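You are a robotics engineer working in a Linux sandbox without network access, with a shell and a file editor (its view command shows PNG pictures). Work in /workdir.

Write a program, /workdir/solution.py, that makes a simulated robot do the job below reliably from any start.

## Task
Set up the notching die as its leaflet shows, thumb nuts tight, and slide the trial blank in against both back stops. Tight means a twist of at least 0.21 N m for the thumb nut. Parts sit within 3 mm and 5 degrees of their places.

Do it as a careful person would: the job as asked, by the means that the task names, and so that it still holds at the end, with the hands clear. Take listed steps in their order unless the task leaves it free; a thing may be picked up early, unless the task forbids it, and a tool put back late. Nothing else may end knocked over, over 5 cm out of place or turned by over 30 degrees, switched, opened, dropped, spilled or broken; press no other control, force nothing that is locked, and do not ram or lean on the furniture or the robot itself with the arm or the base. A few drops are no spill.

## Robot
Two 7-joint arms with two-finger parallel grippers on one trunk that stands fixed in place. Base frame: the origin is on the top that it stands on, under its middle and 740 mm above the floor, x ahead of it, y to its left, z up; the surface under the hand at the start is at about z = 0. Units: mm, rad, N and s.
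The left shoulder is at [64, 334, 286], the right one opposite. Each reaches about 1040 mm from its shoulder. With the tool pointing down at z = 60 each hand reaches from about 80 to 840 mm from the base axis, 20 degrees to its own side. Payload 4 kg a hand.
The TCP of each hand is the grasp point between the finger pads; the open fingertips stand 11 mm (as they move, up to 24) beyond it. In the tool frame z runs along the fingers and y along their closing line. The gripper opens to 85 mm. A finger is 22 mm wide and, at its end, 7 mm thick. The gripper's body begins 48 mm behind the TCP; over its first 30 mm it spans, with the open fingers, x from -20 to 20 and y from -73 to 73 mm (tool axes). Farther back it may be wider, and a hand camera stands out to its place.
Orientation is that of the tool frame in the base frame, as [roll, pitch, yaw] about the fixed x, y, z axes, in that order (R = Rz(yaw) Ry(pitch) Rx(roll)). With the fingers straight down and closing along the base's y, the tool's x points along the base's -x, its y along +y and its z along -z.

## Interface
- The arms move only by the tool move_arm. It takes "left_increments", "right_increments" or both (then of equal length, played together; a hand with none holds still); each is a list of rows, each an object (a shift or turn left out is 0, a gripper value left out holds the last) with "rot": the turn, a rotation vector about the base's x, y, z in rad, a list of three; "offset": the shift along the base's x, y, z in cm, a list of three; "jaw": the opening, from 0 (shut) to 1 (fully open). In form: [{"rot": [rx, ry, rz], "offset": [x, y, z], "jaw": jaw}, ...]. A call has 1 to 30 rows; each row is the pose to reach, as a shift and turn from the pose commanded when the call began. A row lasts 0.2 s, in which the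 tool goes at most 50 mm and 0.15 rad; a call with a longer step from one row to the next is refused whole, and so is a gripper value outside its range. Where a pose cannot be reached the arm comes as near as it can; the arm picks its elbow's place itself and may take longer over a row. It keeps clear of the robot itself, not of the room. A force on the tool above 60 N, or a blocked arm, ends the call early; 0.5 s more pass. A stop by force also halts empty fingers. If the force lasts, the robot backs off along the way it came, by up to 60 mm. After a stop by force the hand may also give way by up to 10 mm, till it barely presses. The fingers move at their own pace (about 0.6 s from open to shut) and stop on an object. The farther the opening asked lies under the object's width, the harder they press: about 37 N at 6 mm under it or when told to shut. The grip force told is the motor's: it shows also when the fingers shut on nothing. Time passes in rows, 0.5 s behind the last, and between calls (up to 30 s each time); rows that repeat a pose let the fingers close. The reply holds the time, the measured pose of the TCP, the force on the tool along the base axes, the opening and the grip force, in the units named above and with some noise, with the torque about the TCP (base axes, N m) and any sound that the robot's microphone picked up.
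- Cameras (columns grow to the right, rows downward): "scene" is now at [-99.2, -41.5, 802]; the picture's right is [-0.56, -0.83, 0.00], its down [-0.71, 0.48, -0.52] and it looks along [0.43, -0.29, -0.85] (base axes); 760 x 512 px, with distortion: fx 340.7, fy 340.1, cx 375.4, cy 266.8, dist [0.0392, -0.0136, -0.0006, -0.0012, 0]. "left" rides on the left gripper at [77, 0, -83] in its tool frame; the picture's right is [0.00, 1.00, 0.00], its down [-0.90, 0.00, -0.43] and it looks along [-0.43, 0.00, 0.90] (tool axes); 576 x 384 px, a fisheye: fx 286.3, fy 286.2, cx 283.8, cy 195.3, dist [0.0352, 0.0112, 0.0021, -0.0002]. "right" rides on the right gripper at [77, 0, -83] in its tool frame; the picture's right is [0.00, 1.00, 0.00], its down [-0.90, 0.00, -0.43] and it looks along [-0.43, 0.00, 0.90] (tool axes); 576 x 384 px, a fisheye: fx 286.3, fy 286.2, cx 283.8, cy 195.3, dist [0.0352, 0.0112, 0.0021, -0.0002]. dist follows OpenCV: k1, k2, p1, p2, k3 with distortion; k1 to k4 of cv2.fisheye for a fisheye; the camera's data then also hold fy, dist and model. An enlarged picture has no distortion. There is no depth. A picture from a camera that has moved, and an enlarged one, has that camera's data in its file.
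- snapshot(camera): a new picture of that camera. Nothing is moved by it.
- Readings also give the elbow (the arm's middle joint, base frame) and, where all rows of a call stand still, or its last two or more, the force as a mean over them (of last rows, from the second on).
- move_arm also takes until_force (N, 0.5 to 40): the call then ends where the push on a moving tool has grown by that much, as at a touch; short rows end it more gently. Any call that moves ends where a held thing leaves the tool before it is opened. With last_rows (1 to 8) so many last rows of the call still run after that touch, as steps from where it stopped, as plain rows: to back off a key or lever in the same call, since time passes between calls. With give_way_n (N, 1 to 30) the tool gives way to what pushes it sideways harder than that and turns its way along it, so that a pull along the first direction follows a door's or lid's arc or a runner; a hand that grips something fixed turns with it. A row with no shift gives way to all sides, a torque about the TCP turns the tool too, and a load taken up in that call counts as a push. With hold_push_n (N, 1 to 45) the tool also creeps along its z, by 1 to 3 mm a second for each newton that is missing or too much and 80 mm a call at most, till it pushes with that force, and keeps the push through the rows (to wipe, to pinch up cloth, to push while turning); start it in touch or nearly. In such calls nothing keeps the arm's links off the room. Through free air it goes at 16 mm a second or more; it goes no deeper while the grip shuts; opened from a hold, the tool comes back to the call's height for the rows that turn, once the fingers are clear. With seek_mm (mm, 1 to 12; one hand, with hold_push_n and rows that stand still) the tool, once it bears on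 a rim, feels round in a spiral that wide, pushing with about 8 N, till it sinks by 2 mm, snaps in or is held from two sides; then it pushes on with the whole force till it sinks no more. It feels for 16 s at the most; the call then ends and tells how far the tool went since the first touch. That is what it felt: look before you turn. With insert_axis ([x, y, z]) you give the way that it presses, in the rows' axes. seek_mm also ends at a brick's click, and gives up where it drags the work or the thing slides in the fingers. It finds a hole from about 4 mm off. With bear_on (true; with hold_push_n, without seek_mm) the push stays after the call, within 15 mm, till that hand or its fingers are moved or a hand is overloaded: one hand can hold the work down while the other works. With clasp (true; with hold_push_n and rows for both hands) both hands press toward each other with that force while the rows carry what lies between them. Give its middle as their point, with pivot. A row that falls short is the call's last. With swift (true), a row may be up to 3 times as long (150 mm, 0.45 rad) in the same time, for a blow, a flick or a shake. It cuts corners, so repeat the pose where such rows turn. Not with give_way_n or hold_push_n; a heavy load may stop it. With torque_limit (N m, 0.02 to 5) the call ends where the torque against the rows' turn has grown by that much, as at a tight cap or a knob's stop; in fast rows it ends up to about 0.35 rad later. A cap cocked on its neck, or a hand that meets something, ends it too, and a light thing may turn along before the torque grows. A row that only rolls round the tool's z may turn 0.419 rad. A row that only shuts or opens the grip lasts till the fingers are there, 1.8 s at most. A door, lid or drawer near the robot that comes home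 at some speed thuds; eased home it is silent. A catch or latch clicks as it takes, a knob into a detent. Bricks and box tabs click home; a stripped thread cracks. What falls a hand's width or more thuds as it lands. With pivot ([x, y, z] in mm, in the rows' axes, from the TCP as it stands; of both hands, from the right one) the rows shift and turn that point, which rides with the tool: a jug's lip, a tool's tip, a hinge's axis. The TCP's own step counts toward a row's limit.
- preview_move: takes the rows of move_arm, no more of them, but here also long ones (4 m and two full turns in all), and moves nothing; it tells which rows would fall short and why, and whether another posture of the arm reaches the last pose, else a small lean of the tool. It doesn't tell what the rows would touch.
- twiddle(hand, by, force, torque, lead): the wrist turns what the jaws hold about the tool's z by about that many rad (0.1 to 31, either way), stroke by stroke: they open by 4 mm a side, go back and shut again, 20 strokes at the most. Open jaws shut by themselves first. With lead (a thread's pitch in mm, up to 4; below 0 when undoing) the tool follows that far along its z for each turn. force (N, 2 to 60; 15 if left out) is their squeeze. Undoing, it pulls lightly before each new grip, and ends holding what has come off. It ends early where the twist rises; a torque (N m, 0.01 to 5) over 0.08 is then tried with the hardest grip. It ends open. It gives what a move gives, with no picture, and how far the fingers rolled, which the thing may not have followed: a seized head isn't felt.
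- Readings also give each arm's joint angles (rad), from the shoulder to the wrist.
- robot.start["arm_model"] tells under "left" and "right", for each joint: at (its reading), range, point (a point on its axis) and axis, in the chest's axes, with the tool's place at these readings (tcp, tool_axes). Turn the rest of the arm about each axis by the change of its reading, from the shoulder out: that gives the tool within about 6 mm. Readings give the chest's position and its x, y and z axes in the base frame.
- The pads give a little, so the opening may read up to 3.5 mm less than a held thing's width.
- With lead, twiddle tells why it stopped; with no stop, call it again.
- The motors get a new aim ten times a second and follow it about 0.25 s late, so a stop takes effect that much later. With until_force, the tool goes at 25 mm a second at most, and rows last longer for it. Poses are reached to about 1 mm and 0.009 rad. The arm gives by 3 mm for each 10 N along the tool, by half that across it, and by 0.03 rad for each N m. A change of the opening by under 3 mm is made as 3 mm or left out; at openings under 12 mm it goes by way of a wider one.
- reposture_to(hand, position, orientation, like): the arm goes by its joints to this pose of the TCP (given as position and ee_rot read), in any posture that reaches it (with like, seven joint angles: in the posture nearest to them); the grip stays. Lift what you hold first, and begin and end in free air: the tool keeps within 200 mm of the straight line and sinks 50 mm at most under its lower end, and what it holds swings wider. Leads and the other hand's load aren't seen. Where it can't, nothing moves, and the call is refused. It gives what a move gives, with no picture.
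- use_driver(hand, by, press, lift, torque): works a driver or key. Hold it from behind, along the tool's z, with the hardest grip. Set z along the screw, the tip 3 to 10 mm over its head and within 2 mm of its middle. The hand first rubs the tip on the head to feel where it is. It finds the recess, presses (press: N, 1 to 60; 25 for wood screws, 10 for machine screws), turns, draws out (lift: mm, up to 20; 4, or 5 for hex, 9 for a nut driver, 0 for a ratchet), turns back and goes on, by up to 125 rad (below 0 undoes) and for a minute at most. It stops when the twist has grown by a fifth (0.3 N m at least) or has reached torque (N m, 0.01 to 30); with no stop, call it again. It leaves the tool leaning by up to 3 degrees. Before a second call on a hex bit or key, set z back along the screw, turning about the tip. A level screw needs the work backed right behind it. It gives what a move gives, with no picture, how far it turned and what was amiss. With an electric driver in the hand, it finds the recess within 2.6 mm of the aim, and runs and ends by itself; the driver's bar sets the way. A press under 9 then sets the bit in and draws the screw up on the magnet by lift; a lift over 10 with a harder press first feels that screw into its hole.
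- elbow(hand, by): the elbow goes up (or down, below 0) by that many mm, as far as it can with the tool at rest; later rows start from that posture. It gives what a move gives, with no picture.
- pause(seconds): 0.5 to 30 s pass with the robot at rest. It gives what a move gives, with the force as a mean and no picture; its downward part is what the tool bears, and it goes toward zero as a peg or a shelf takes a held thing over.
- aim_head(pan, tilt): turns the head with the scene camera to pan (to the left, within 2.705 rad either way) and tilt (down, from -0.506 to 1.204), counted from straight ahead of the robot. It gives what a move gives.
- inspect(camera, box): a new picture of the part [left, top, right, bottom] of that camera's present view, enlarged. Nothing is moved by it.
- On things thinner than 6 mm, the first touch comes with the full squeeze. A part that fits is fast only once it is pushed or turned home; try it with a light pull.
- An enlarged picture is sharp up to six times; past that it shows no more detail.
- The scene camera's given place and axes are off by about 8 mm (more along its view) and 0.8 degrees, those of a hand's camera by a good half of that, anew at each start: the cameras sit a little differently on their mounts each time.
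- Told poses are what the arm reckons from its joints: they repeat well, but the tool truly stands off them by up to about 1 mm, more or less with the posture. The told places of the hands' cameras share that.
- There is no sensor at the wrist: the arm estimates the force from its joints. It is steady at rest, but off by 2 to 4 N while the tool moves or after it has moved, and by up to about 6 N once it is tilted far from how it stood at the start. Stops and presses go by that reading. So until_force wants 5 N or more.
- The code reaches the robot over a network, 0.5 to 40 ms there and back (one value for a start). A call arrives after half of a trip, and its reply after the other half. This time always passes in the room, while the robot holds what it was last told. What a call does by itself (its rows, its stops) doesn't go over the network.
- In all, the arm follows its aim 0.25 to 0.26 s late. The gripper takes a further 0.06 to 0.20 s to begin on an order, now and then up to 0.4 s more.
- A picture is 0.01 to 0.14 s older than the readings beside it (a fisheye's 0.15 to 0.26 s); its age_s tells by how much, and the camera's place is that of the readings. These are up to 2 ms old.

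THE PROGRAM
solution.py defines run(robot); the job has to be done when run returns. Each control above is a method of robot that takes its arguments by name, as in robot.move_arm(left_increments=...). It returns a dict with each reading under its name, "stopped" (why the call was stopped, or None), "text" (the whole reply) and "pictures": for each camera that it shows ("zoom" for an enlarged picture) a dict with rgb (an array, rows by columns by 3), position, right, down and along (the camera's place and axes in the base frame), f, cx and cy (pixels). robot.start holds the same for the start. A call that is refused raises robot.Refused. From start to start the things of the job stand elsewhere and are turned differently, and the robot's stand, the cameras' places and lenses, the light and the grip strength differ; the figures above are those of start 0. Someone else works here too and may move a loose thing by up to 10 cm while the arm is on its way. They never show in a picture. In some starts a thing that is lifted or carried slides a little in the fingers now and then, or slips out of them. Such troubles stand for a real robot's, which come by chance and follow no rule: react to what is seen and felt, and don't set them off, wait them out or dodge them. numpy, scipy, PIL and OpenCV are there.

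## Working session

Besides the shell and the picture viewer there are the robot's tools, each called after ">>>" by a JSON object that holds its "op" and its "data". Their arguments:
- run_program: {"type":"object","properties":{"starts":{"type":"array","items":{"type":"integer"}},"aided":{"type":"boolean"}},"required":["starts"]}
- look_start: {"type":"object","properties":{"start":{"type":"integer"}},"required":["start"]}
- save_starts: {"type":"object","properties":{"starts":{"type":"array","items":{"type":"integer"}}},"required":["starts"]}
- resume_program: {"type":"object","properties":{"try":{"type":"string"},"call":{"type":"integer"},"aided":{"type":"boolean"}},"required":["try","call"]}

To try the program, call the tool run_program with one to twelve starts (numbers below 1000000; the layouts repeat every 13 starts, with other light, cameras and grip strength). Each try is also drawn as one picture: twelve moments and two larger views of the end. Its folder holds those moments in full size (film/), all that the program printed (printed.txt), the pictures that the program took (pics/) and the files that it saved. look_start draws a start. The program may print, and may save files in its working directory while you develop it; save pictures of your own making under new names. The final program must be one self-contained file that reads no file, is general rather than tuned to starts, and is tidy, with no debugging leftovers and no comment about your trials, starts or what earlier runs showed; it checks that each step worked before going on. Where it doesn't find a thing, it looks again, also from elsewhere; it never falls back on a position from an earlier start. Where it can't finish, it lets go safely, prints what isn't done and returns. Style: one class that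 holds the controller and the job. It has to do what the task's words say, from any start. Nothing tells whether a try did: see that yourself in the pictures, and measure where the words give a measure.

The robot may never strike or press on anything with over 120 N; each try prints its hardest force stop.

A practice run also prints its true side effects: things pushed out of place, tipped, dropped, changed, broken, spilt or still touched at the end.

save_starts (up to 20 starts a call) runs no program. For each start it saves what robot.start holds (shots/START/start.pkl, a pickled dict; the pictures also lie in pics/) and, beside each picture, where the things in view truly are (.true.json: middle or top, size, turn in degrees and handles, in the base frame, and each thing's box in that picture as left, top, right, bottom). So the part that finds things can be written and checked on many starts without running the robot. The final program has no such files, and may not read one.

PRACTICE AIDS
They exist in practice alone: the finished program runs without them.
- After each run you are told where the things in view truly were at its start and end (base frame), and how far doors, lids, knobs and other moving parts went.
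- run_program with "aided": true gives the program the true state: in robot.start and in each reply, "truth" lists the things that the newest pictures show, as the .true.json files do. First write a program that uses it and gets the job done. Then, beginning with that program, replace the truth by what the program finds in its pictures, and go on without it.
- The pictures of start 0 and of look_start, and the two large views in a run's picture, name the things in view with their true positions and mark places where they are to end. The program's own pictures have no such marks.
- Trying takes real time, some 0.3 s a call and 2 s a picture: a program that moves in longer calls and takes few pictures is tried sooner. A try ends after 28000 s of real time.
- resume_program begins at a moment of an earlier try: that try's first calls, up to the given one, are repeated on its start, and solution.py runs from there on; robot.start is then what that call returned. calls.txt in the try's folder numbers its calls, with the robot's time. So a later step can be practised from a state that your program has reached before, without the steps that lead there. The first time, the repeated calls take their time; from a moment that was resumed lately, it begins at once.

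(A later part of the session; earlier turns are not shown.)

```bash
cd /workdir/dev; wc -l *.py; cat p1_geo.py
```

```text
    50 base.py
     8 build.py
    27 col.py
    34 dbg.py
    22 e1.py
    43 e2.py
    45 e3.py
    50 kin.py
    11 lay.py
    11 mont.py
   300 p1_geo.py
   150 p2_vis.py
   165 p2b_det.py
    62 p2c_job.py
   630 p3_cls.py
    19 sheet.py
  1307 sol.py
    14 t1.py
     6 t2.py
    20 t3.py
    19 t4.py
    14 t5.py
    23 t6.py
    11 t7.py
     8 t8.py
    25 t9.py
     9 truth.py
    22 vis0.py
    70 vis1.py
    17 vw.py
    10 x1.py
    21 x2.py
  3223 total
"""Sets up the notching die as its leaflet shows and slides the trial blank in.

Lengths are in mm, angles in rad, poses are 4 x 4 matrices in the base frame. The die's own
frame lies on the bench midway between the two studs, with x towards the back stops.
"""
from functools import lru_cache
from itertools import product
from types import SimpleNamespace

import cv2
import numpy as np
from scipy import ndimage
from scipy.optimize import least_squares
from scipy.sparse.csgraph import dijkstra
from scipy.spatial import ConvexHull
from scipy.spatial.transform import Rotation

# ---------------------------------------------------------------------------- rigid motions

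X, Y, Z = np.eye(3)


def turn(axis, angle=1.0):
    pose = np.eye(4)
    pose[:3, :3] = cv2.Rodrigues(np.asarray(axis, float) * angle)[0]
    return pose


def shift(x=0.0, y=0.0, z=0.0):
    pose = np.eye(4)
    pose[:3, 3] = x, y, z
    return pose


def inverse(pose):
    return np.linalg.inv(pose)


def moved(pose, points):
    return np.asarray(points) @ pose[:3, :3].T + pose[:3, 3]


def nudge(vector):
    """The pose for a shift and a rotation vector, given as six numbers."""
    return shift(*vector[:3]) @ turn(vector[3:])


def difference(start, end):
    """Shift and rotation vector, in base axes, that lead from one pose to another."""
    spin = Rotation.from_matrix(end[:3, :3] @ start[:3, :3].T).as_rotvec()
    return np.r_[end[:3, 3] - start[:3, 3], spin]


def advanced(pose, vector):
    """The pose after a shift and a turn about its own origin, both in base axes."""
    result = turn(vector[3:]) @ pose
    result[:3, 3] = pose[:3, 3] + vector[:3]
    return result


def apart(one, other):
    """Distance and angle between two poses."""
    vector = difference(one, other)
    return np.linalg.norm(vector[:3]), np.linalg.norm(vector[3:])


def heading(vector):
    return np.arctan2(vector[1], vector[0])


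def wrap(angle):
    return (angle + np.pi) % (2 * np.pi) - np.pi


DOWN = turn(Y, np.pi)

# ---------------------------------------------------------------------------- shapes


def solid(corners):
    """A convex body: its corners and its bounding planes, whose normals point outwards."""
    corners = np.asarray(corners, float)
    planes = np.unique(ConvexHull(corners).equations.round(6), axis=0)
    middle = corners.mean(0)
    return SimpleNamespace(corners=corners, planes=planes, middle=middle,
                           reach=np.linalg.norm(corners - middle, axis=1).max())


def placed(bodies, pose):
    back = inverse(pose)
    return [SimpleNamespace(corners=moved(pose, body.corners), planes=body.planes @ back,
                            middle=moved(pose, body.middle), reach=body.reach) for body in bodies]


def rod(start, end, radius):
    across = np.linalg.svd([np.subtract(end, start)])[2][1:]
    return solid([point + spoke for point in (start, end) for spoke in circle(0, 0, radius, 10) @ across])


def prism(outline, low, high):
    return solid([(x, y, z) for x, y in outline for z in (low, high)])


def rectangle(x0, x1, y0, y1):
    return [(x0, y0), (x1, y0), (x1, y1), (x0, y1)]


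def circle(x, y, radius, count=16):
    angles = np.arange(count) * 2 * np.pi / count
    return np.c_[x + radius * np.cos(angles), y + radius * np.sin(angles)]


def bevelled(x, y, dx, dy):
    """A rectangle of half sizes x and y with its corners cut by dx and dy."""
    half = [(x - dx, -y), (x, dy - y), (x, y - dy), (x - dx, y)]
    return half + [(-a, -b) for a, b in half]


def line(start, end, step):
    """Points along an edge, each followed by the edge's direction."""
    start, end = np.asarray(start, float), np.asarray(end, float)
    length = np.linalg.norm(end - start)
    count = max(1, round(length / step))
    points = start + np.outer((np.arange(count) + 0.5) / count, end - start)
    return np.c_[points, np.tile((end - start) / length, (count, 1))]


def loop(outline, z, step=3.0):
    ring = [(x, y, z) for x, y in outline]
    return np.vstack([line(a, b, step) for a, b in zip(ring, ring[1:] + ring[:1])])


def rim(x, y, radius, z, count=16):
    spokes = circle(0, 0, 1, count)
    return np.c_[circle(x, y, radius, count), np.full(count, z),
                 -spokes[:, 1], spokes[:, 0], np.zeros(count)]


def shape(bodies, edges, barrels=()):
    """Bodies, sharp edges and upright cylinders (x, y, radius, low, high) of a thing."""
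    corners = np.vstack([body.corners for body in bodies])
    return SimpleNamespace(bodies=bodies, edges=np.vstack(edges), barrels=barrels,
                           middle=(corners.min(0) + corners.max(0)) / 2,
                           size=corners.max(0) - corners.min(0))


def slab(outline, height, holes, step=3.0):
    """A flat part with its origin in the middle of its underside."""
    edges = [loop(outline, height - 0.4, step), loop(outline, 0.3, 2 * step)]
    return shape([prism(outline, 0, height)], edges + holes)


SHOE_TOP, PLATE_TOP, PIN_TOP, STUD_TOP = 50.0, 64.0, 84.0, 98.0
PIN_X, PIN_Y, STOP_X, STOP_Y = 57.0, 106.5, 67.0, 40.0
SHANK = 12.5


def die_shape():
    bodies = [prism(rectangle(-40, 90, -45, 45), 30, SHOE_TOP - 1),
              prism(rectangle(-33.5, 84.5, -70, 70), SHOE_TOP, PLATE_TOP),
              prism(rectangle(-41, -33, -70, 70), SHOE_TOP, PLATE_TOP - 3)]
    edges = [loop(rectangle(-33.5, 84.5, -70, 70), PLATE_TOP - 0.2, 5),
             loop([(-85, 45), (-85, 143), (90, 143), (90, -143), (-85, -143), (-85, -45),
                   (-40, -45), (-40, 45)], SHOE_TOP - 2, 6)]
    barrels = []
    for side in (1, -1):
        bodies.append(prism(rectangle(-85, 90, 45 * side, 143 * side), 30, SHOE_TOP - 1))
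        edges.append(rim(STOP_X, STOP_Y * side, 4.65, PLATE_TOP))
        for x, radius, tip, top in ((-PIN_X, 4, 2.4, PIN_TOP), (PIN_X, 4, 2.4, PIN_TOP),
                                    (0, 3.7, 3, STUD_TOP)):
            bodies.append(solid([(*p, z) for r, z in ((radius, SHOE_TOP), (radius, top - 4), (tip, top))
                                 for p in circle(x, PIN_Y * side, r, 8)]))
            edges.append(rim(x, PIN_Y * side, tip, top, 12))
            barrels.append((x, PIN_Y * side, radius, SHOE_TOP + 4, PIN_TOP - 5))
    return shape(bodies, edges, barrels)


SHAPES = {
    "die": die_shape(),
    "insert": slab(bevelled(24, 15, 1, 1), 14, [rim(11.5, 0, 4.75, 13.8, 20),
                                                loop(rectangle(-9.3, 2.5, -4.4, 4.4), 13.8, 1.5)], 2),
    "gauge": slab(bevelled(74, 13, 9, 5), 8, [rim(-PIN_X, 0, 4.7, 7.8), rim(0, 0, 5.1, 7.8),
                                              rim(PIN_X, 0, 4.7, 7.8)]),
    "stripper": slab(bevelled(68, 23, 3, 3), 10, [rim(-PIN_X, 10, 4.6, 9.8, 24), rim(0, 10, 4.8, 9.8, 24),
                                                  rim(PIN_X, 10, 4.6, 9.8, 24)]),
    "nut": shape([prism(circle(0, 0, 13.6, 24), 0, 15)],
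                 [rim(0, 0, 13.6, 15, 48), rim(0, 0, 13.6, 0, 36), rim(0, 0, 4.35, 15, 24)],
                 [(0, 0, 13.9, 1, 14)]),
    "stop": shape([prism(circle(0, 0, 4), 0, SHANK), prism(circle(0, 0, 7), SHANK, 29)],
                  [rim(0, 0, 6.7, 28.6, 32), rim(0, 0, 6.7, SHANK + 0.3, 24), rim(0, 0, 3.6, 0.3, 16)],
                  [(0, 0, 4, 1.5, SHANK - 0.5), (0, 0, 7, SHANK + 1.5, 27.5)]),
    "blank": shape([prism(rectangle(-60, 60, -92.5, 92.5), 0, 1)],
                   [loop(rectangle(-60, 60, -92.5, 92.5), 0.7, 4)]),
    "stand": shape([prism(rectangle(-40, 40, -70, 70), 0, 40)],
                   [loop(rectangle(-40, 40, -70, 70), 40, 4)]),
}

# ---------------------------------------------------------------------------- the robot

HANDS = ("left", "right")
UPPER_ARM, FOREARM, WRIST = 420.8, 314.4, 309.5
SIGNS = {"left": np.array([-1, 1, 1, 1, 1, 1, 1]), "right": np.array([1, 1, -1, 1, -1, 1, -1])}
LIMITS = np.array([3.054, 2.199, 3.054, 2.53, 3.054, 2.042, 3.054])
CAMERA = shift(77, 0, -83) @ turn(Y, -0.4447) @ turn(Z, np.pi / 2)
OPEN = 85.0
TRUNK = [((0, 0, 0), (0, 0, 20), 58), ((35, 0, 125), (-60, 0, 110), 40),
         ((0, 0, 60), (-125, 0, 760), 30), ((-150, 0, 800), (-150, 0, 860), 110)]


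def forward(shoulder, joints):
    """Elbow, wrist and tool pose of an arm."""
    q = joints
    upper = shift(*shoulder) @ turn(Z, q[0]) @ turn(Y, q[1]) @ turn(Z, q[2]) @ shift(z=UPPER_ARM)
    fore = upper @ turn(Y, q[3]) @ shift(z=FOREARM)
    tool = fore @ turn(Z, q[4]) @ turn(Y, q[5]) @ turn(Z, q[6] + np.pi) @ shift(z=WRIST)
    return upper[:3, 3], fore[:3, 3], tool


def links(shoulder, joints):
    """Column, upper arm, forearm and wrist of an arm, each as its two ends and its radius."""
    elbow, wrist, tool = forward(shoulder, joints)
    return [(shoulder * (1, 1, 0), shoulder, 48), (shoulder, elbow, 50), (elbow, wrist, 44),
            (wrist, moved(tool, (0, 0, -140)), 44)]


def ball_joint(pose):
    """The two sets of angles about z, y and z that make up a rotation."""
    lean = np.arccos(np.clip(pose[2, 2], -1, 1))
    if lean < 1e-4:
        return [np.array([heading(pose[:3, 0]), 0, 0])]
    first, last = heading(pose[:3, 2]), np.arctan2(pose[2, 1], -pose[2, 0])
    return [np.array([first, lean, last]), wrap(np.array([first + np.pi, -lean, last + np.pi]))]


def postures(shoulder, tool, swivels=np.linspace(-0.9, 0.9, 7)):
    """Sets of joint angles that reach a tool pose with the elbow swung that far from the top."""
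    reach = tool[:3, 3] - WRIST * tool[:3, 2] - shoulder
    span = np.linalg.norm(reach)
    if not 200 < span < UPPER_ARM + FOREARM - 8:
        return []
    bend = np.arccos((span ** 2 - UPPER_ARM ** 2 - FOREARM ** 2) / (2 * UPPER_ARM * FOREARM))
    lead = np.arctan2(FOREARM * np.sin(bend), UPPER_ARM + FOREARM * np.cos(bend))
    aimed, flange = turn(Z, heading(reach)) @ turn(Y, np.arccos(reach[2] / span)), tool @ turn(Z, np.pi)
    found = []
    for swivel in swivels:
        upper = aimed @ turn(Z, swivel) @ turn(Y, -lead)
        wrists = ball_joint((upper @ turn(Y, bend)).T @ flange)
        found += [np.r_[arm, bend, wrist] for arm in ball_joint(upper) for wrist in wrists]
    return sorted((q for q in found if (abs(q) < LIMITS - 0.07).all()), key=strain)


def strain(joints):
    """How awkward a posture is: rolled links, and joints near their ends."""
    return 0.5 * (abs(joints[2]) + abs(joints[4])) + 3 * np.maximum(0, abs(joints) - LIMITS + 0.3).sum()


def fingertip(opening):
    """How far the fingertips stand beyond the TCP."""
    return np.sqrt(57.5 ** 2 - (opening / 2 - 5.7) ** 2) - 33


@lru_cache(maxsize=None)
def gripper(opening):
    """The gripper in the tool frame: its bodies, points on their faces, and both pads."""
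    def bar(start, end, thickness, width):
        along = np.subtract(end, start)
        frame = shift(0, *start) @ turn(X, -np.arctan2(*along))
        return frame, (-width, width), (-thickness, thickness), (-4, np.linalg.norm(along) + 4), 8

    pad, tip = opening / 2, fingertip(opening)
    swing = 0.699 - np.arcsin((pad - 5.7) / 57.5)
    knuckle = np.array([30.6 + 31.7 * np.cos(swing - 0.12), -83.5 + 31.7 * np.sin(swing - 0.12)])
    inner, outer = np.array([pad + 7.5, tip - 44]), np.array([pad + 24.5, tip - 51])
    boxes = []
    for side in (1, -1):
        mirror = np.array([side, 1])
        boxes += [(np.eye(4), (-11, 11), (side * pad, side * (pad + 7)), (tip - 38, tip), 5.5),
                  (np.eye(4), (-9, 9), (side * (pad + 7), side * (pad + 13)), (tip - 44, tip - 6), 6),
                  bar(inner * mirror, outer * mirror, 7, 13.5),
                  bar(outer * mirror, knuckle * mirror, 7, 14),
                  bar(inner * mirror, np.array([13.2, -77.5]) * mirror, 6, 19.5)]
    boxes += [(np.eye(4), (-20, 20), (-24, 24), (-70, -48), 12),
              (np.eye(4), (-22, 22), (-44, 44), (-100, -68), 15),
              (np.eye(4), (-56, -30), (-19, 19), (-124, -88), 13),
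              (np.eye(4), (64, 99), (-14, 14), (-118, -80), 12),
              (np.eye(4), (38, 80), (-46, 46), (-182, -140), 15)]
    bodies, points = [], []
    for frame, *spans, step in boxes:
        ticks = [np.linspace(a, b, int(np.ceil(abs(b - a) / step)) + 1) for a, b in spans]
        grid = np.array(list(product(*ticks)))
        on_face = np.any([np.isin(grid[:, k], spans[k]) for k in range(3)], axis=0)
        points.append(moved(frame, grid[on_face]))
        bodies.append(solid(moved(frame, list(product(*spans)))))
    return SimpleNamespace(bodies=bodies[:-2], points=np.vstack(points))


def segment_distance(points, start, end):
    start, along = np.asarray(start, float), np.subtract(end, start)
    share = np.clip((points - start) @ along / (along @ along), 0, 1)
    return np.linalg.norm(points - start - np.outer(share, along), axis=1)
```

```bash
cd /workdir/dev; cat p2_vis.py p2b_det.py p2c_job.py
```

```text
# ---------------------------------------------------------------------------- pictures

CELL = 2.0
GRID = np.dstack(np.meshgrid(np.arange(-150, 900, CELL), np.arange(-1250, 1250, CELL), indexing="ij"))


def cells(points):
    """Index of the cells of the bench map under some points."""
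    index = np.rint((np.asarray(points)[..., :2] - GRID[0, 0]) / CELL).astype(int)
    return tuple(np.clip(index, 0, np.array(GRID.shape[:2]) - 1).T)


def distance_to(mask):
    return CELL * cv2.distanceTransform((~mask).astype(np.uint8), cv2.DIST_L2, 5).clip(0, 999)


def broad(mask, width):
    """The parts of a mask on the bench map that are at least that wide."""
    return cv2.morphologyEx(mask.astype(np.uint8), cv2.MORPH_OPEN, np.ones((int(width / CELL) | 1,) * 2)) > 0


def footprint(bodies, grow):
    """The cells of the bench map under some bodies or within grow mm of them."""
    mask = np.zeros(GRID.shape[:2], np.uint8)
    for body in bodies:
        cv2.fillConvexPoly(mask, cv2.convexHull(np.transpose(cells(body.corners)[::-1]).astype(np.int32)), 1)
    return distance_to(mask > 0) <= grow


def make_view(picture, mount):
    """An undistorted picture with its camera's pose, corrected by the measured mounting error."""
    axes = np.transpose([picture["right"], picture["down"], picture["along"]])
    told = shift(*picture["position"]) @ turn(Rotation.from_matrix(axes).as_rotvec())
    image = np.log(cv2.GaussianBlur(picture["rgb"].astype(np.float32), (0, 0), 0.8) + 8)
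    grain = np.median(np.linalg.norm(image[::3, 1::3] - image[::3, :-1:3], axis=2))
    return SimpleNamespace(told=told, eye=told @ mount, f=picture["f"], image=image, grain=grain,
                           centre=np.array([picture["cx"], picture["cy"]]), screens=[])


def project(view, points):
    local = moved(inverse(view.eye), points)
    return view.centre + view.f * local[..., :2] / np.maximum(local[..., 2:], 1)


def sample(image, pixels):
    return cv2.remap(image, pixels.astype(np.float32), None, cv2.INTER_LINEAR, borderMode=cv2.BORDER_REPLICATE)


def hidden(points, eye, bodies, grow):
    """Which points the bodies, grown by a margin, hide from an eye."""
    result = np.zeros(len(points), bool)
    for body in bodies:
        here = points @ body.planes[:, :3].T + body.planes[:, 3] - grow
        there = body.planes[:, :3] @ eye + body.planes[:, 3] - grow
        crossing = here / np.where(abs(here - there) < 1e-9, 1e-9, here - there)
        enter = np.where(here > 0, np.where(there < 0, crossing, 2), 0).max(1)
        leave = np.where((here <= 0) & (there > 0), crossing, 1).min(1)
        result |= enter < leave
    return result



def outline(view, kind, pose, screens):
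    """The points, with their directions, on those edges of a thing that a picture can show."""
    form, eye = SHAPES[kind], moved(inverse(pose), view.eye[:3, 3])
    edges = [form.edges]
    for x, y, radius, low, high in form.barrels:
        towards = eye[:2] - (x, y)
        spread = np.arccos(radius / max(np.linalg.norm(towards), radius))
        for angle in (heading(towards) + spread, heading(towards) - spread):
            side = x + radius * np.cos(angle), y + radius * np.sin(angle)
            edges.append(line((*side, low), (*side, high), 1.5))
    edges = np.vstack(edges)
    edges = edges[~hidden(edges[:, :3], eye, form.bodies, -0.8)]
    points = moved(pose, edges[:, :3])
    pixels = project(view, points)
    inside = ((pixels > 4) & (pixels < np.array(view.image.shape[1::-1]) - 5)).all(1)
    return edges[inside & ~hidden(points, view.eye[:3, 3], view.screens + screens, 1.5)]


def cross_sections(view, edges, poses, reach):
    """How clear an edge the picture shows across each edge point, every half pixel within reach.

    Also gives how far each point goes across its edge from the first pose to each of the others.
    """
    pixels = project(view, moved(poses[0], edges[:, :3]))
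    along = project(view, moved(poses[0], edges[:, :3] + 0.1 * edges[:, 3:])) - pixels
    along /= np.linalg.norm(along, axis=1, keepdims=True) + 1e-9
    across = along[:, ::-1] * (-1, 1)
    slopes = [((project(view, moved(pose, edges[:, :3])) - pixels) * across).sum(1) for pose in poses[1:]]
    track = pixels[:, None] + np.arange(-reach - 1, reach + 1.1, 0.5)[:, None] * across[:, None]
    strips = [sample(view.image, track + step * along[:, None]) for step in (-2, 0, 2)]
    strip = sum(strips) / 3
    rise = np.linalg.norm(strip[:, 4:] - strip[:, :-4], axis=2)
    askew = np.linalg.norm(strips[2] - strips[0], axis=2)[:, 2:-2] / 2
    rise = np.maximum(rise - 0.5 * askew, 0)
    return rise / (rise + 0.04 + 3 * view.grain), np.transpose(slopes)


def align(views, kind, pose, spread, screens=(), frame=None):
    """Fits a thing's edges to pictures; returns its pose and the share of its edges that match.

    spread tells how far the first pose may be off, along and about the axes of frame, which by
    default are the base axes in the thing's middle. The search narrows round by round.
    """
    frame = shift(*moved(pose, SHAPES[kind].middle)) if frame is None else frame
    basis = np.diag(spread)[np.flatnonzero(spread)]
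    random = np.random.default_rng(0)

    def posed(amounts):
        return frame @ nudge(amounts @ basis) @ inverse(frame) @ pose

    def measure(amounts, scale):
        poses = [posed(amounts + step) for step in np.eye(len(basis) + 1, len(basis), -1) / 100]
        seen = [(view, outline(view, kind, poses[0], list(screens))) for view in views]
        seen = [(view, edges) for view, edges in seen if len(edges) >= 12]
        if not seen:
            return None, None
        pixels_per_mm = max(view.f / apart(view.eye, frame)[0] for view, _ in seen)
        far = np.linalg.norm(np.multiply(spread, np.repeat([1, SHAPES[kind].size.max() / 2], 3)))
        reach = int(min(2 * scale * far * pixels_per_mm, 120)) + 3
        strength, slopes = zip(*(cross_sections(view, edges, poses, reach) for view, edges in seen))
        return np.vstack(strength), 200 * np.vstack(slopes)

    amounts, share = np.zeros(len(basis)), 0.0
    for scale in (1, 0.45, 0.2, 0.08, 0, 0, 0):
        strength, slopes = measure(amounts, scale)
        if strength is None:
            return pose, 0.0
        rows, middle = np.arange(len(strength)), strength.shape[1] // 2
        if scale:
            width = 1 + 2 * int(0.12 * scale * np.median(np.linalg.norm(slopes, axis=1)))
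            strength = ndimage.uniform_filter1d(ndimage.maximum_filter1d(strength, width), width)
            steps = scale * random.normal(size=(3000, len(basis)))
            steps[0] = 0
            columns = np.clip(np.rint(middle + steps @ slopes.T).astype(int), 0, 2 * middle)
            score = strength[rows, columns].mean(1) - 0.004 * ((amounts + steps) ** 2).sum(1)
            amounts = amounts + steps[score.argmax()]
            continue
        peak = 1 + (strength * np.exp(-np.linspace(-1, 1, 2 * middle + 1) ** 2 / 2))[:, 1:-1].argmax(1)
        before, best, after = (strength[rows, peak + k] for k in (-1, 0, 1))
        bow = np.minimum(before - 2 * best + after, -1e-6)
        misses = peak - middle + np.clip((before - after) / (2 * bow), -1, 1)
        weights = np.where(best > 0.3, best, 0) / (1 + (misses / 2) ** 2)
        normal = slopes.T * weights @ slopes + 20 * np.eye(len(basis))
        amounts = amounts + np.linalg.solve(normal, slopes.T @ (weights * misses) - 20 * amounts)
        share = np.mean((best > 0.35) & (abs(misses) < 3))
    return posed(amounts), share


def silhouette(view, bodies, grow):
    """The pixels that some bodies cover, and those within grow pixels of them."""
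    mask = np.zeros(view.image.shape[:2], np.uint8)
    for body in bodies:
        depth = moved(inverse(view.eye), body.corners)[:, 2] - 10
        front, back = body.corners[depth > 0], body.corners[depth <= 0]
        if len(front):
            share = depth[depth > 0, None] / (depth[depth > 0, None] - depth[depth <= 0])
            cuts = front[:, None] + share[..., None] * (back - front[:, None])
            pixels = project(view, np.vstack([front, cuts.reshape(-1, 3)])).clip(-3e4, 3e4)
            cv2.fillConvexPoly(mask, cv2.convexHull(pixels.round().astype(np.int32)), 1)
    return cv2.dilate(mask, np.ones((2 * grow + 1,) * 2)) > 0


def overhead(view, layer, height):
    """A layer of a picture, laid on the bench map as if all it shows were at one height."""
    local = inverse(view.eye)[:3] @ [[0, CELL, GRID[0, 0, 0]], [CELL, 0, GRID[0, 0, 1]], [0, 0, height], [0, 0, 1]]
    lens = np.array([[view.f, 0, view.centre[0]], [0, view.f, view.centre[1]], [0, 0, 1]])
    plan = cv2.warpPerspective(layer.astype(np.float32), lens @ local, GRID.shape[1::-1],
                               flags=cv2.INTER_LINEAR | cv2.WARP_INVERSE_MAP)
    rows, columns = np.ogrid[:plan.shape[0], :plan.shape[1]]
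    return plan * (local[2, 0] * columns + local[2, 1] * rows + local[2, 2] > 0)


def colours(view, shown):
    """Which pixels show the green mat, and which something yellow, pale or dark."""
    red, green, blue = cv2.split(cv2.GaussianBlur(view.image, (0, 0), 1.0))
    greenness, warmth, light = green - (red + blue) / 2, red - blue, (red + green + blue) / 3
    cool = shown & (warmth < np.percentile(warmth[shown], 15) + 0.25)
    lit = cool & (light > np.median(light[cool]) - 0.5)
    level = np.percentile(greenness[lit], 70)
    likely = lit & (abs(greenness - level) < 0.03)

    def above_mat(layer):
        weight, total = (cv2.blur(np.float32(likely * value), (121, 121)) for value in (1, layer))
        return layer - (total + 0.02 * np.median(layer[likely])) / (weight + 0.02)

    greenness, warmth, light = map(above_mat, (greenness, warmth, light))
    grey = ((greenness < -0.025) | (light > 0.35) | (light < -0.65)) & (warmth < 0.22)
    return {"mat": ~grey & (warmth < 0.1), "yellow": (warmth > 0.45) & (greenness > 0),
            "pale": grey & (light > -0.1), "dark": grey & (light < 0.2)}


def looks(colour, filled, least, height, turns, outlines, near, far):
    """How a thing shows from above.

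    Its colour fills a share of its outlines, which lie at a height, and is absent from a band
    between near and far round them. A sighting has to match by at least a given amount.
    """
    return SimpleNamespace(colour=colour, filled=filled, least=least, height=height, turns=turns,
                           outlines=outlines, near=near, far=far)


HALF_TURN = range(0, 180, 6)
YAWS = np.arange(12) * np.pi / 6
ROUND = ("nut", "stop")
LOOKS = {
    "die": looks("yellow", 1, 0.7, SHOE_TOP, range(-60, 61, 6),
                 [rectangle(-83, 88, 74 * side, 141 * side) for side in (1, -1)], 8, 30),
    "blank": looks("pale", 0.98, 0.86, 41, HALF_TURN, [rectangle(-58, 58, -90, 90)], 6, 20),
    "stripper": looks("yellow", 0.9, 0.7, 7, HALF_TURN, [rectangle(-66, 66, -21, 21)], 7, 16),
    "gauge": looks("pale", 0.7, 0.68, 8, HALF_TURN, [rectangle(-70, 70, -11, 11)], 5, 14),
    "insert": looks("dark", 0.7, 0.62, 14, range(0, 180, 10), [rectangle(-22, 22, -13, 13)], 5, 14),
    "nut": looks("dark", 0.7, 0.62, 15, [0], [circle(0, 0, 12)], 5, 14),
    "stop": looks("yellow", 0.62, 0.62, 20, [0], [circle(0, 0, 4.5)], 16, 22),
}


@lru_cache(maxsize=None)
def stencil(kind, degrees):
    """Weights that count a colour for a thing within its outline and against it just outside."""
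    outlines, near, far = LOOKS[kind].outlines, LOOKS[kind].near, LOOKS[kind].far
    size = int(np.linalg.norm(np.vstack(outlines), axis=1).max() + far) // int(CELL) + 2
    inside = np.zeros((2 * size + 1,) * 2, np.uint8)
    for corners in outlines:
        spots = np.array(corners) @ turn(Z, np.radians(degrees))[:2, :2].T / CELL + size
        cv2.fillConvexPoly(inside, np.rint(spots[:, ::-1] * 16).astype(np.int32), 1, shift=4)
    around = (distance_to(inside > 0) > near) & (distance_to(inside > 0) <= far)
    return ((inside / inside.sum() - around / around.sum()) / 2).astype(np.float32)


def patches(view, kind, layers, shown, least):
    """Rough poses of patches that have a thing's colour and outline, the likeliest first."""
    turns = LOOKS[kind].turns
    plan = overhead(view, np.where(layers[LOOKS[kind].colour], 1, -1) * shown, LOOKS[kind].height)
    if not (plan > 0).any():
        return []
    left, top, width, depth = cv2.boundingRect((plan > 0).astype(np.uint8))
    part = np.s_[max(top - 60, 0):top + depth + 60, max(left - 60, 0):left + width + 60]
    scores = np.array([cv2.filter2D(plan[part], -1, stencil(kind, degrees), borderType=cv2.BORDER_CONSTANT)
                       for degrees in turns])
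    best, found = scores.max(0), []
    while best.max() > least and len(found) < 8:
        cell = np.unravel_index(best.argmax(), best.shape)
        yaw = np.radians(turns[scores[:, cell[0], cell[1]].argmax()])
        found.append(shift(*GRID[part][cell]) @ turn(Z, yaw))
        best[np.linalg.norm(GRID[part] - GRID[part][cell], axis=2) < max(20, SHAPES[kind].size.max() / 2)] = 0
    return found


def guesses(kind, rough):
    """The ways in which a thing may rest where a patch of its colour was seen."""
    if kind == "stop":
        lying = shift(0, 0, 7) @ turn(Y, np.pi / 2) @ shift(z=-19)
        return [rough, rough @ shift(z=5)] + [rough @ turn(Z, yaw) @ lying for yaw in YAWS[::2]]
    if kind == "blank":
        return [rough @ shift(z=SHAPES["stand"].size[2]) @ turn(Z, np.pi * (rough[0, 0] < 0))]
    return [rough, rough @ turn(Z, np.pi)] if kind in ("insert", "stripper") else [rough]


def identify(view, kind, rough, screens):
    """The best fitting pose for a thing near a patch, and the share of its edges that match."""
    fits = []
    for pose in guesses(kind, rough):
        upright = pose[2, 2] > 0.5
        turning = 0 if kind in ROUND and upright else 0.3 if kind == "stop" else 4 / SHAPES[kind].size.max()
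        fits.append(align([view], kind, pose, (3, 3, 0, 0, 0, turning), screens))
    return max(fits, key=lambda fit: fit[1])


def centre(kind, pose):
    return moved(pose, SHAPES[kind].middle)


def overlap(kind, pose, other_kind, other_pose):
    """Whether two sightings claim the same place on the bench."""
    def within(kind, pose, point):
        local = moved(inverse(pose), point) - SHAPES[kind].middle
        return (abs(local) < SHAPES[kind].size / 2 + (5, 5, 15)).all()

    return (within(kind, pose, centre(other_kind, other_pose))
            or within(other_kind, other_pose, centre(kind, pose)))


def likeness(view, kind, pose, layers, shown):
    """Shares of a thing's colour within its outline and just outside it, and of mat around it."""
    covered = silhouette(view, placed(SHAPES[kind].bodies, pose), 0)
    millimetre = view.f / apart(view.eye, pose)[0]
    outside = distance_to(covered) / (CELL * millimetre)
    colour = layers[LOOKS[kind].colour]
    zones = ((colour, covered), (colour, (outside > 2.5) & (outside < 6)), (layers["mat"], abs(outside - 14) < 4))
    return [(layer & zone & shown).sum() / max((zone & shown).sum(), 0.4 * zone.sum(), 1) for layer, zone in zones]


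def sightings(view, layers, shown, screens):
    """The loose parts that a picture shows: kind, pose and how well each matches, up to 1."""
    found = []
    for kind in list(LOOKS)[1:]:
        for rough in patches(view, kind, layers, shown, 0.55):
            if likeness(view, kind, guesses(kind, rough)[0], layers, shown)[2] < 0.4:
                continue
            pose, share = identify(view, kind, rough, screens)
            within, beside, _ = likeness(view, kind, pose, layers, shown)
            match = share * min(1, within / LOOKS[kind].filled) * (1 - 1.5 * beside)
            if DEBUG is not None: DEBUG.append((kind, pose, share, within, beside, _, match))
            if match > LOOKS[kind].least:
                found.append((kind, pose, match))
    kept = []
    for kind, pose, match in sorted(found, key=lambda sighting: -sighting[2]):
        if not any(overlap(kind, pose, *other[:2]) for other in kept):
            kept.append((kind, pose, match))
    return kept
DEBUG=None


# ---------------------------------------------------------------------------- the leaflet's steps

GAUGE_TOP = PLATE_TOP + SHAPES["gauge"].size[2]
STRIPPER_TOP = GAUGE_TOP + SHAPES["stripper"].size[2]
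THREAD = 7.5
STEPS = {
    "insert": [shift(x, side * (PIN_Y - 11.5), SHOE_TOP) @ turn(Z, side * np.pi / 2)
               for x in (PIN_X, -PIN_X) for side in (1, -1)],
    "stop": [shift(STOP_X, side * STOP_Y, PLATE_TOP - SHANK) for side in (1, -1)],
    "gauge": [shift(0, side * PIN_Y, PLATE_TOP) for side in (1, -1)],
    "stripper": [turn(Z, yaw) @ shift(0, PIN_Y - 10, GAUGE_TOP) for yaw in (0, np.pi)],
    "nut": [shift(0, side * PIN_Y, STRIPPER_TOP + THREAD) for side in (1, -1)],
}
ALIKE = {"insert": [0], "stripper": [0], "gauge": [0, np.pi], "nut": YAWS, "stop": YAWS}
FREE_ABOVE = {"insert": PIN_TOP, "stop": PLATE_TOP, "gauge": STUD_TOP, "stripper": STUD_TOP, "nut": STUD_TOP}
TILTS = np.radians([0, 15, -15, 28, -28, 40, -40, 50, -50])
TIP_GAP = 1.6


def grasps(kind, pose):
    """Ways to pinch a resting thing: a cost, the tool's pose in the thing's frame, and the width."""
    size, yaw = SHAPES[kind].size, heading(pose[:3, 0])
    low, high = pose[2, 3], pose[2, 3] + size[2]
    if kind == "stop" and pose[2, 2] < 0.7:
        low, high = pose[2, 3] - 7, pose[2, 3] + 7
        holds = [(0, moved(pose, (0, 0, 24.5)), heading(pose[:3, 2]) + flip, size[1]) for flip in (0, np.pi)]
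    elif kind in ROUND:
        low += SHANK if kind == "stop" else 1.5
        holds = [(0, pose[:3, 3], angle, size[1]) for angle in YAWS]
    else:
        offsets = (0, 10, -10) if kind == "insert" else (0, 14, -14, 28, -28, 42, -42)
        holds = [(abs(x) / 20, moved(pose, (x, 0, 0)), yaw + flip, size[1]) for x in offsets for flip in (0, np.pi)]
        if kind == "insert":
            holds += [(1, pose[:3, 3], yaw + side * np.pi / 2, size[0]) for side in (1, -1)]
    found = []
    for (cost, point, angle, width), tilt in product(holds, TILTS):
        facing = turn(Z, angle) @ turn(Y, tilt) @ DOWN
        pad = moved(facing, list(product(np.linspace(-11, 11, 23), [0], fingertip(width) - np.arange(38))))
        height = low + TIP_GAP - pad[:, 2].min()
        touch = pad[pad[:, 2] + height < high, :2].mean(0)
        found.append((cost + 2 * tilt ** 2, inverse(pose) @ shift(*(point[:2] - touch), height) @ facing, width))
    return sorted(found, key=lambda grasp: grasp[0])


def cargo(kind, grip):
    """Points of a held thing in the tool's frame."""
    return moved(inverse(grip), SHAPES[kind].edges[::2, :3])


def seating(kind, seat, grip, width):
    """The tool pose that brings a held thing onto a seat, or as near as the fingertips allow."""
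    tips = moved(seat @ grip, [(x, 0, fingertip(width)) for x in (-11, 11)])[:, 2].min()
    ground = seat[2, 3] + (SHANK if kind == "stop" else 0)
    return shift(z=max(0, ground + 1 - tips)) @ seat @ grip


def misplaced(kind, pose, seat):
    """How far a thing is from a seat, in mm and rad, leaving out turns that change nothing."""
    length, angle = apart(pose, seat)
    return length, np.arccos(min(1, pose[:3, 2] @ seat[:3, 2])) if kind in ROUND else angle
```

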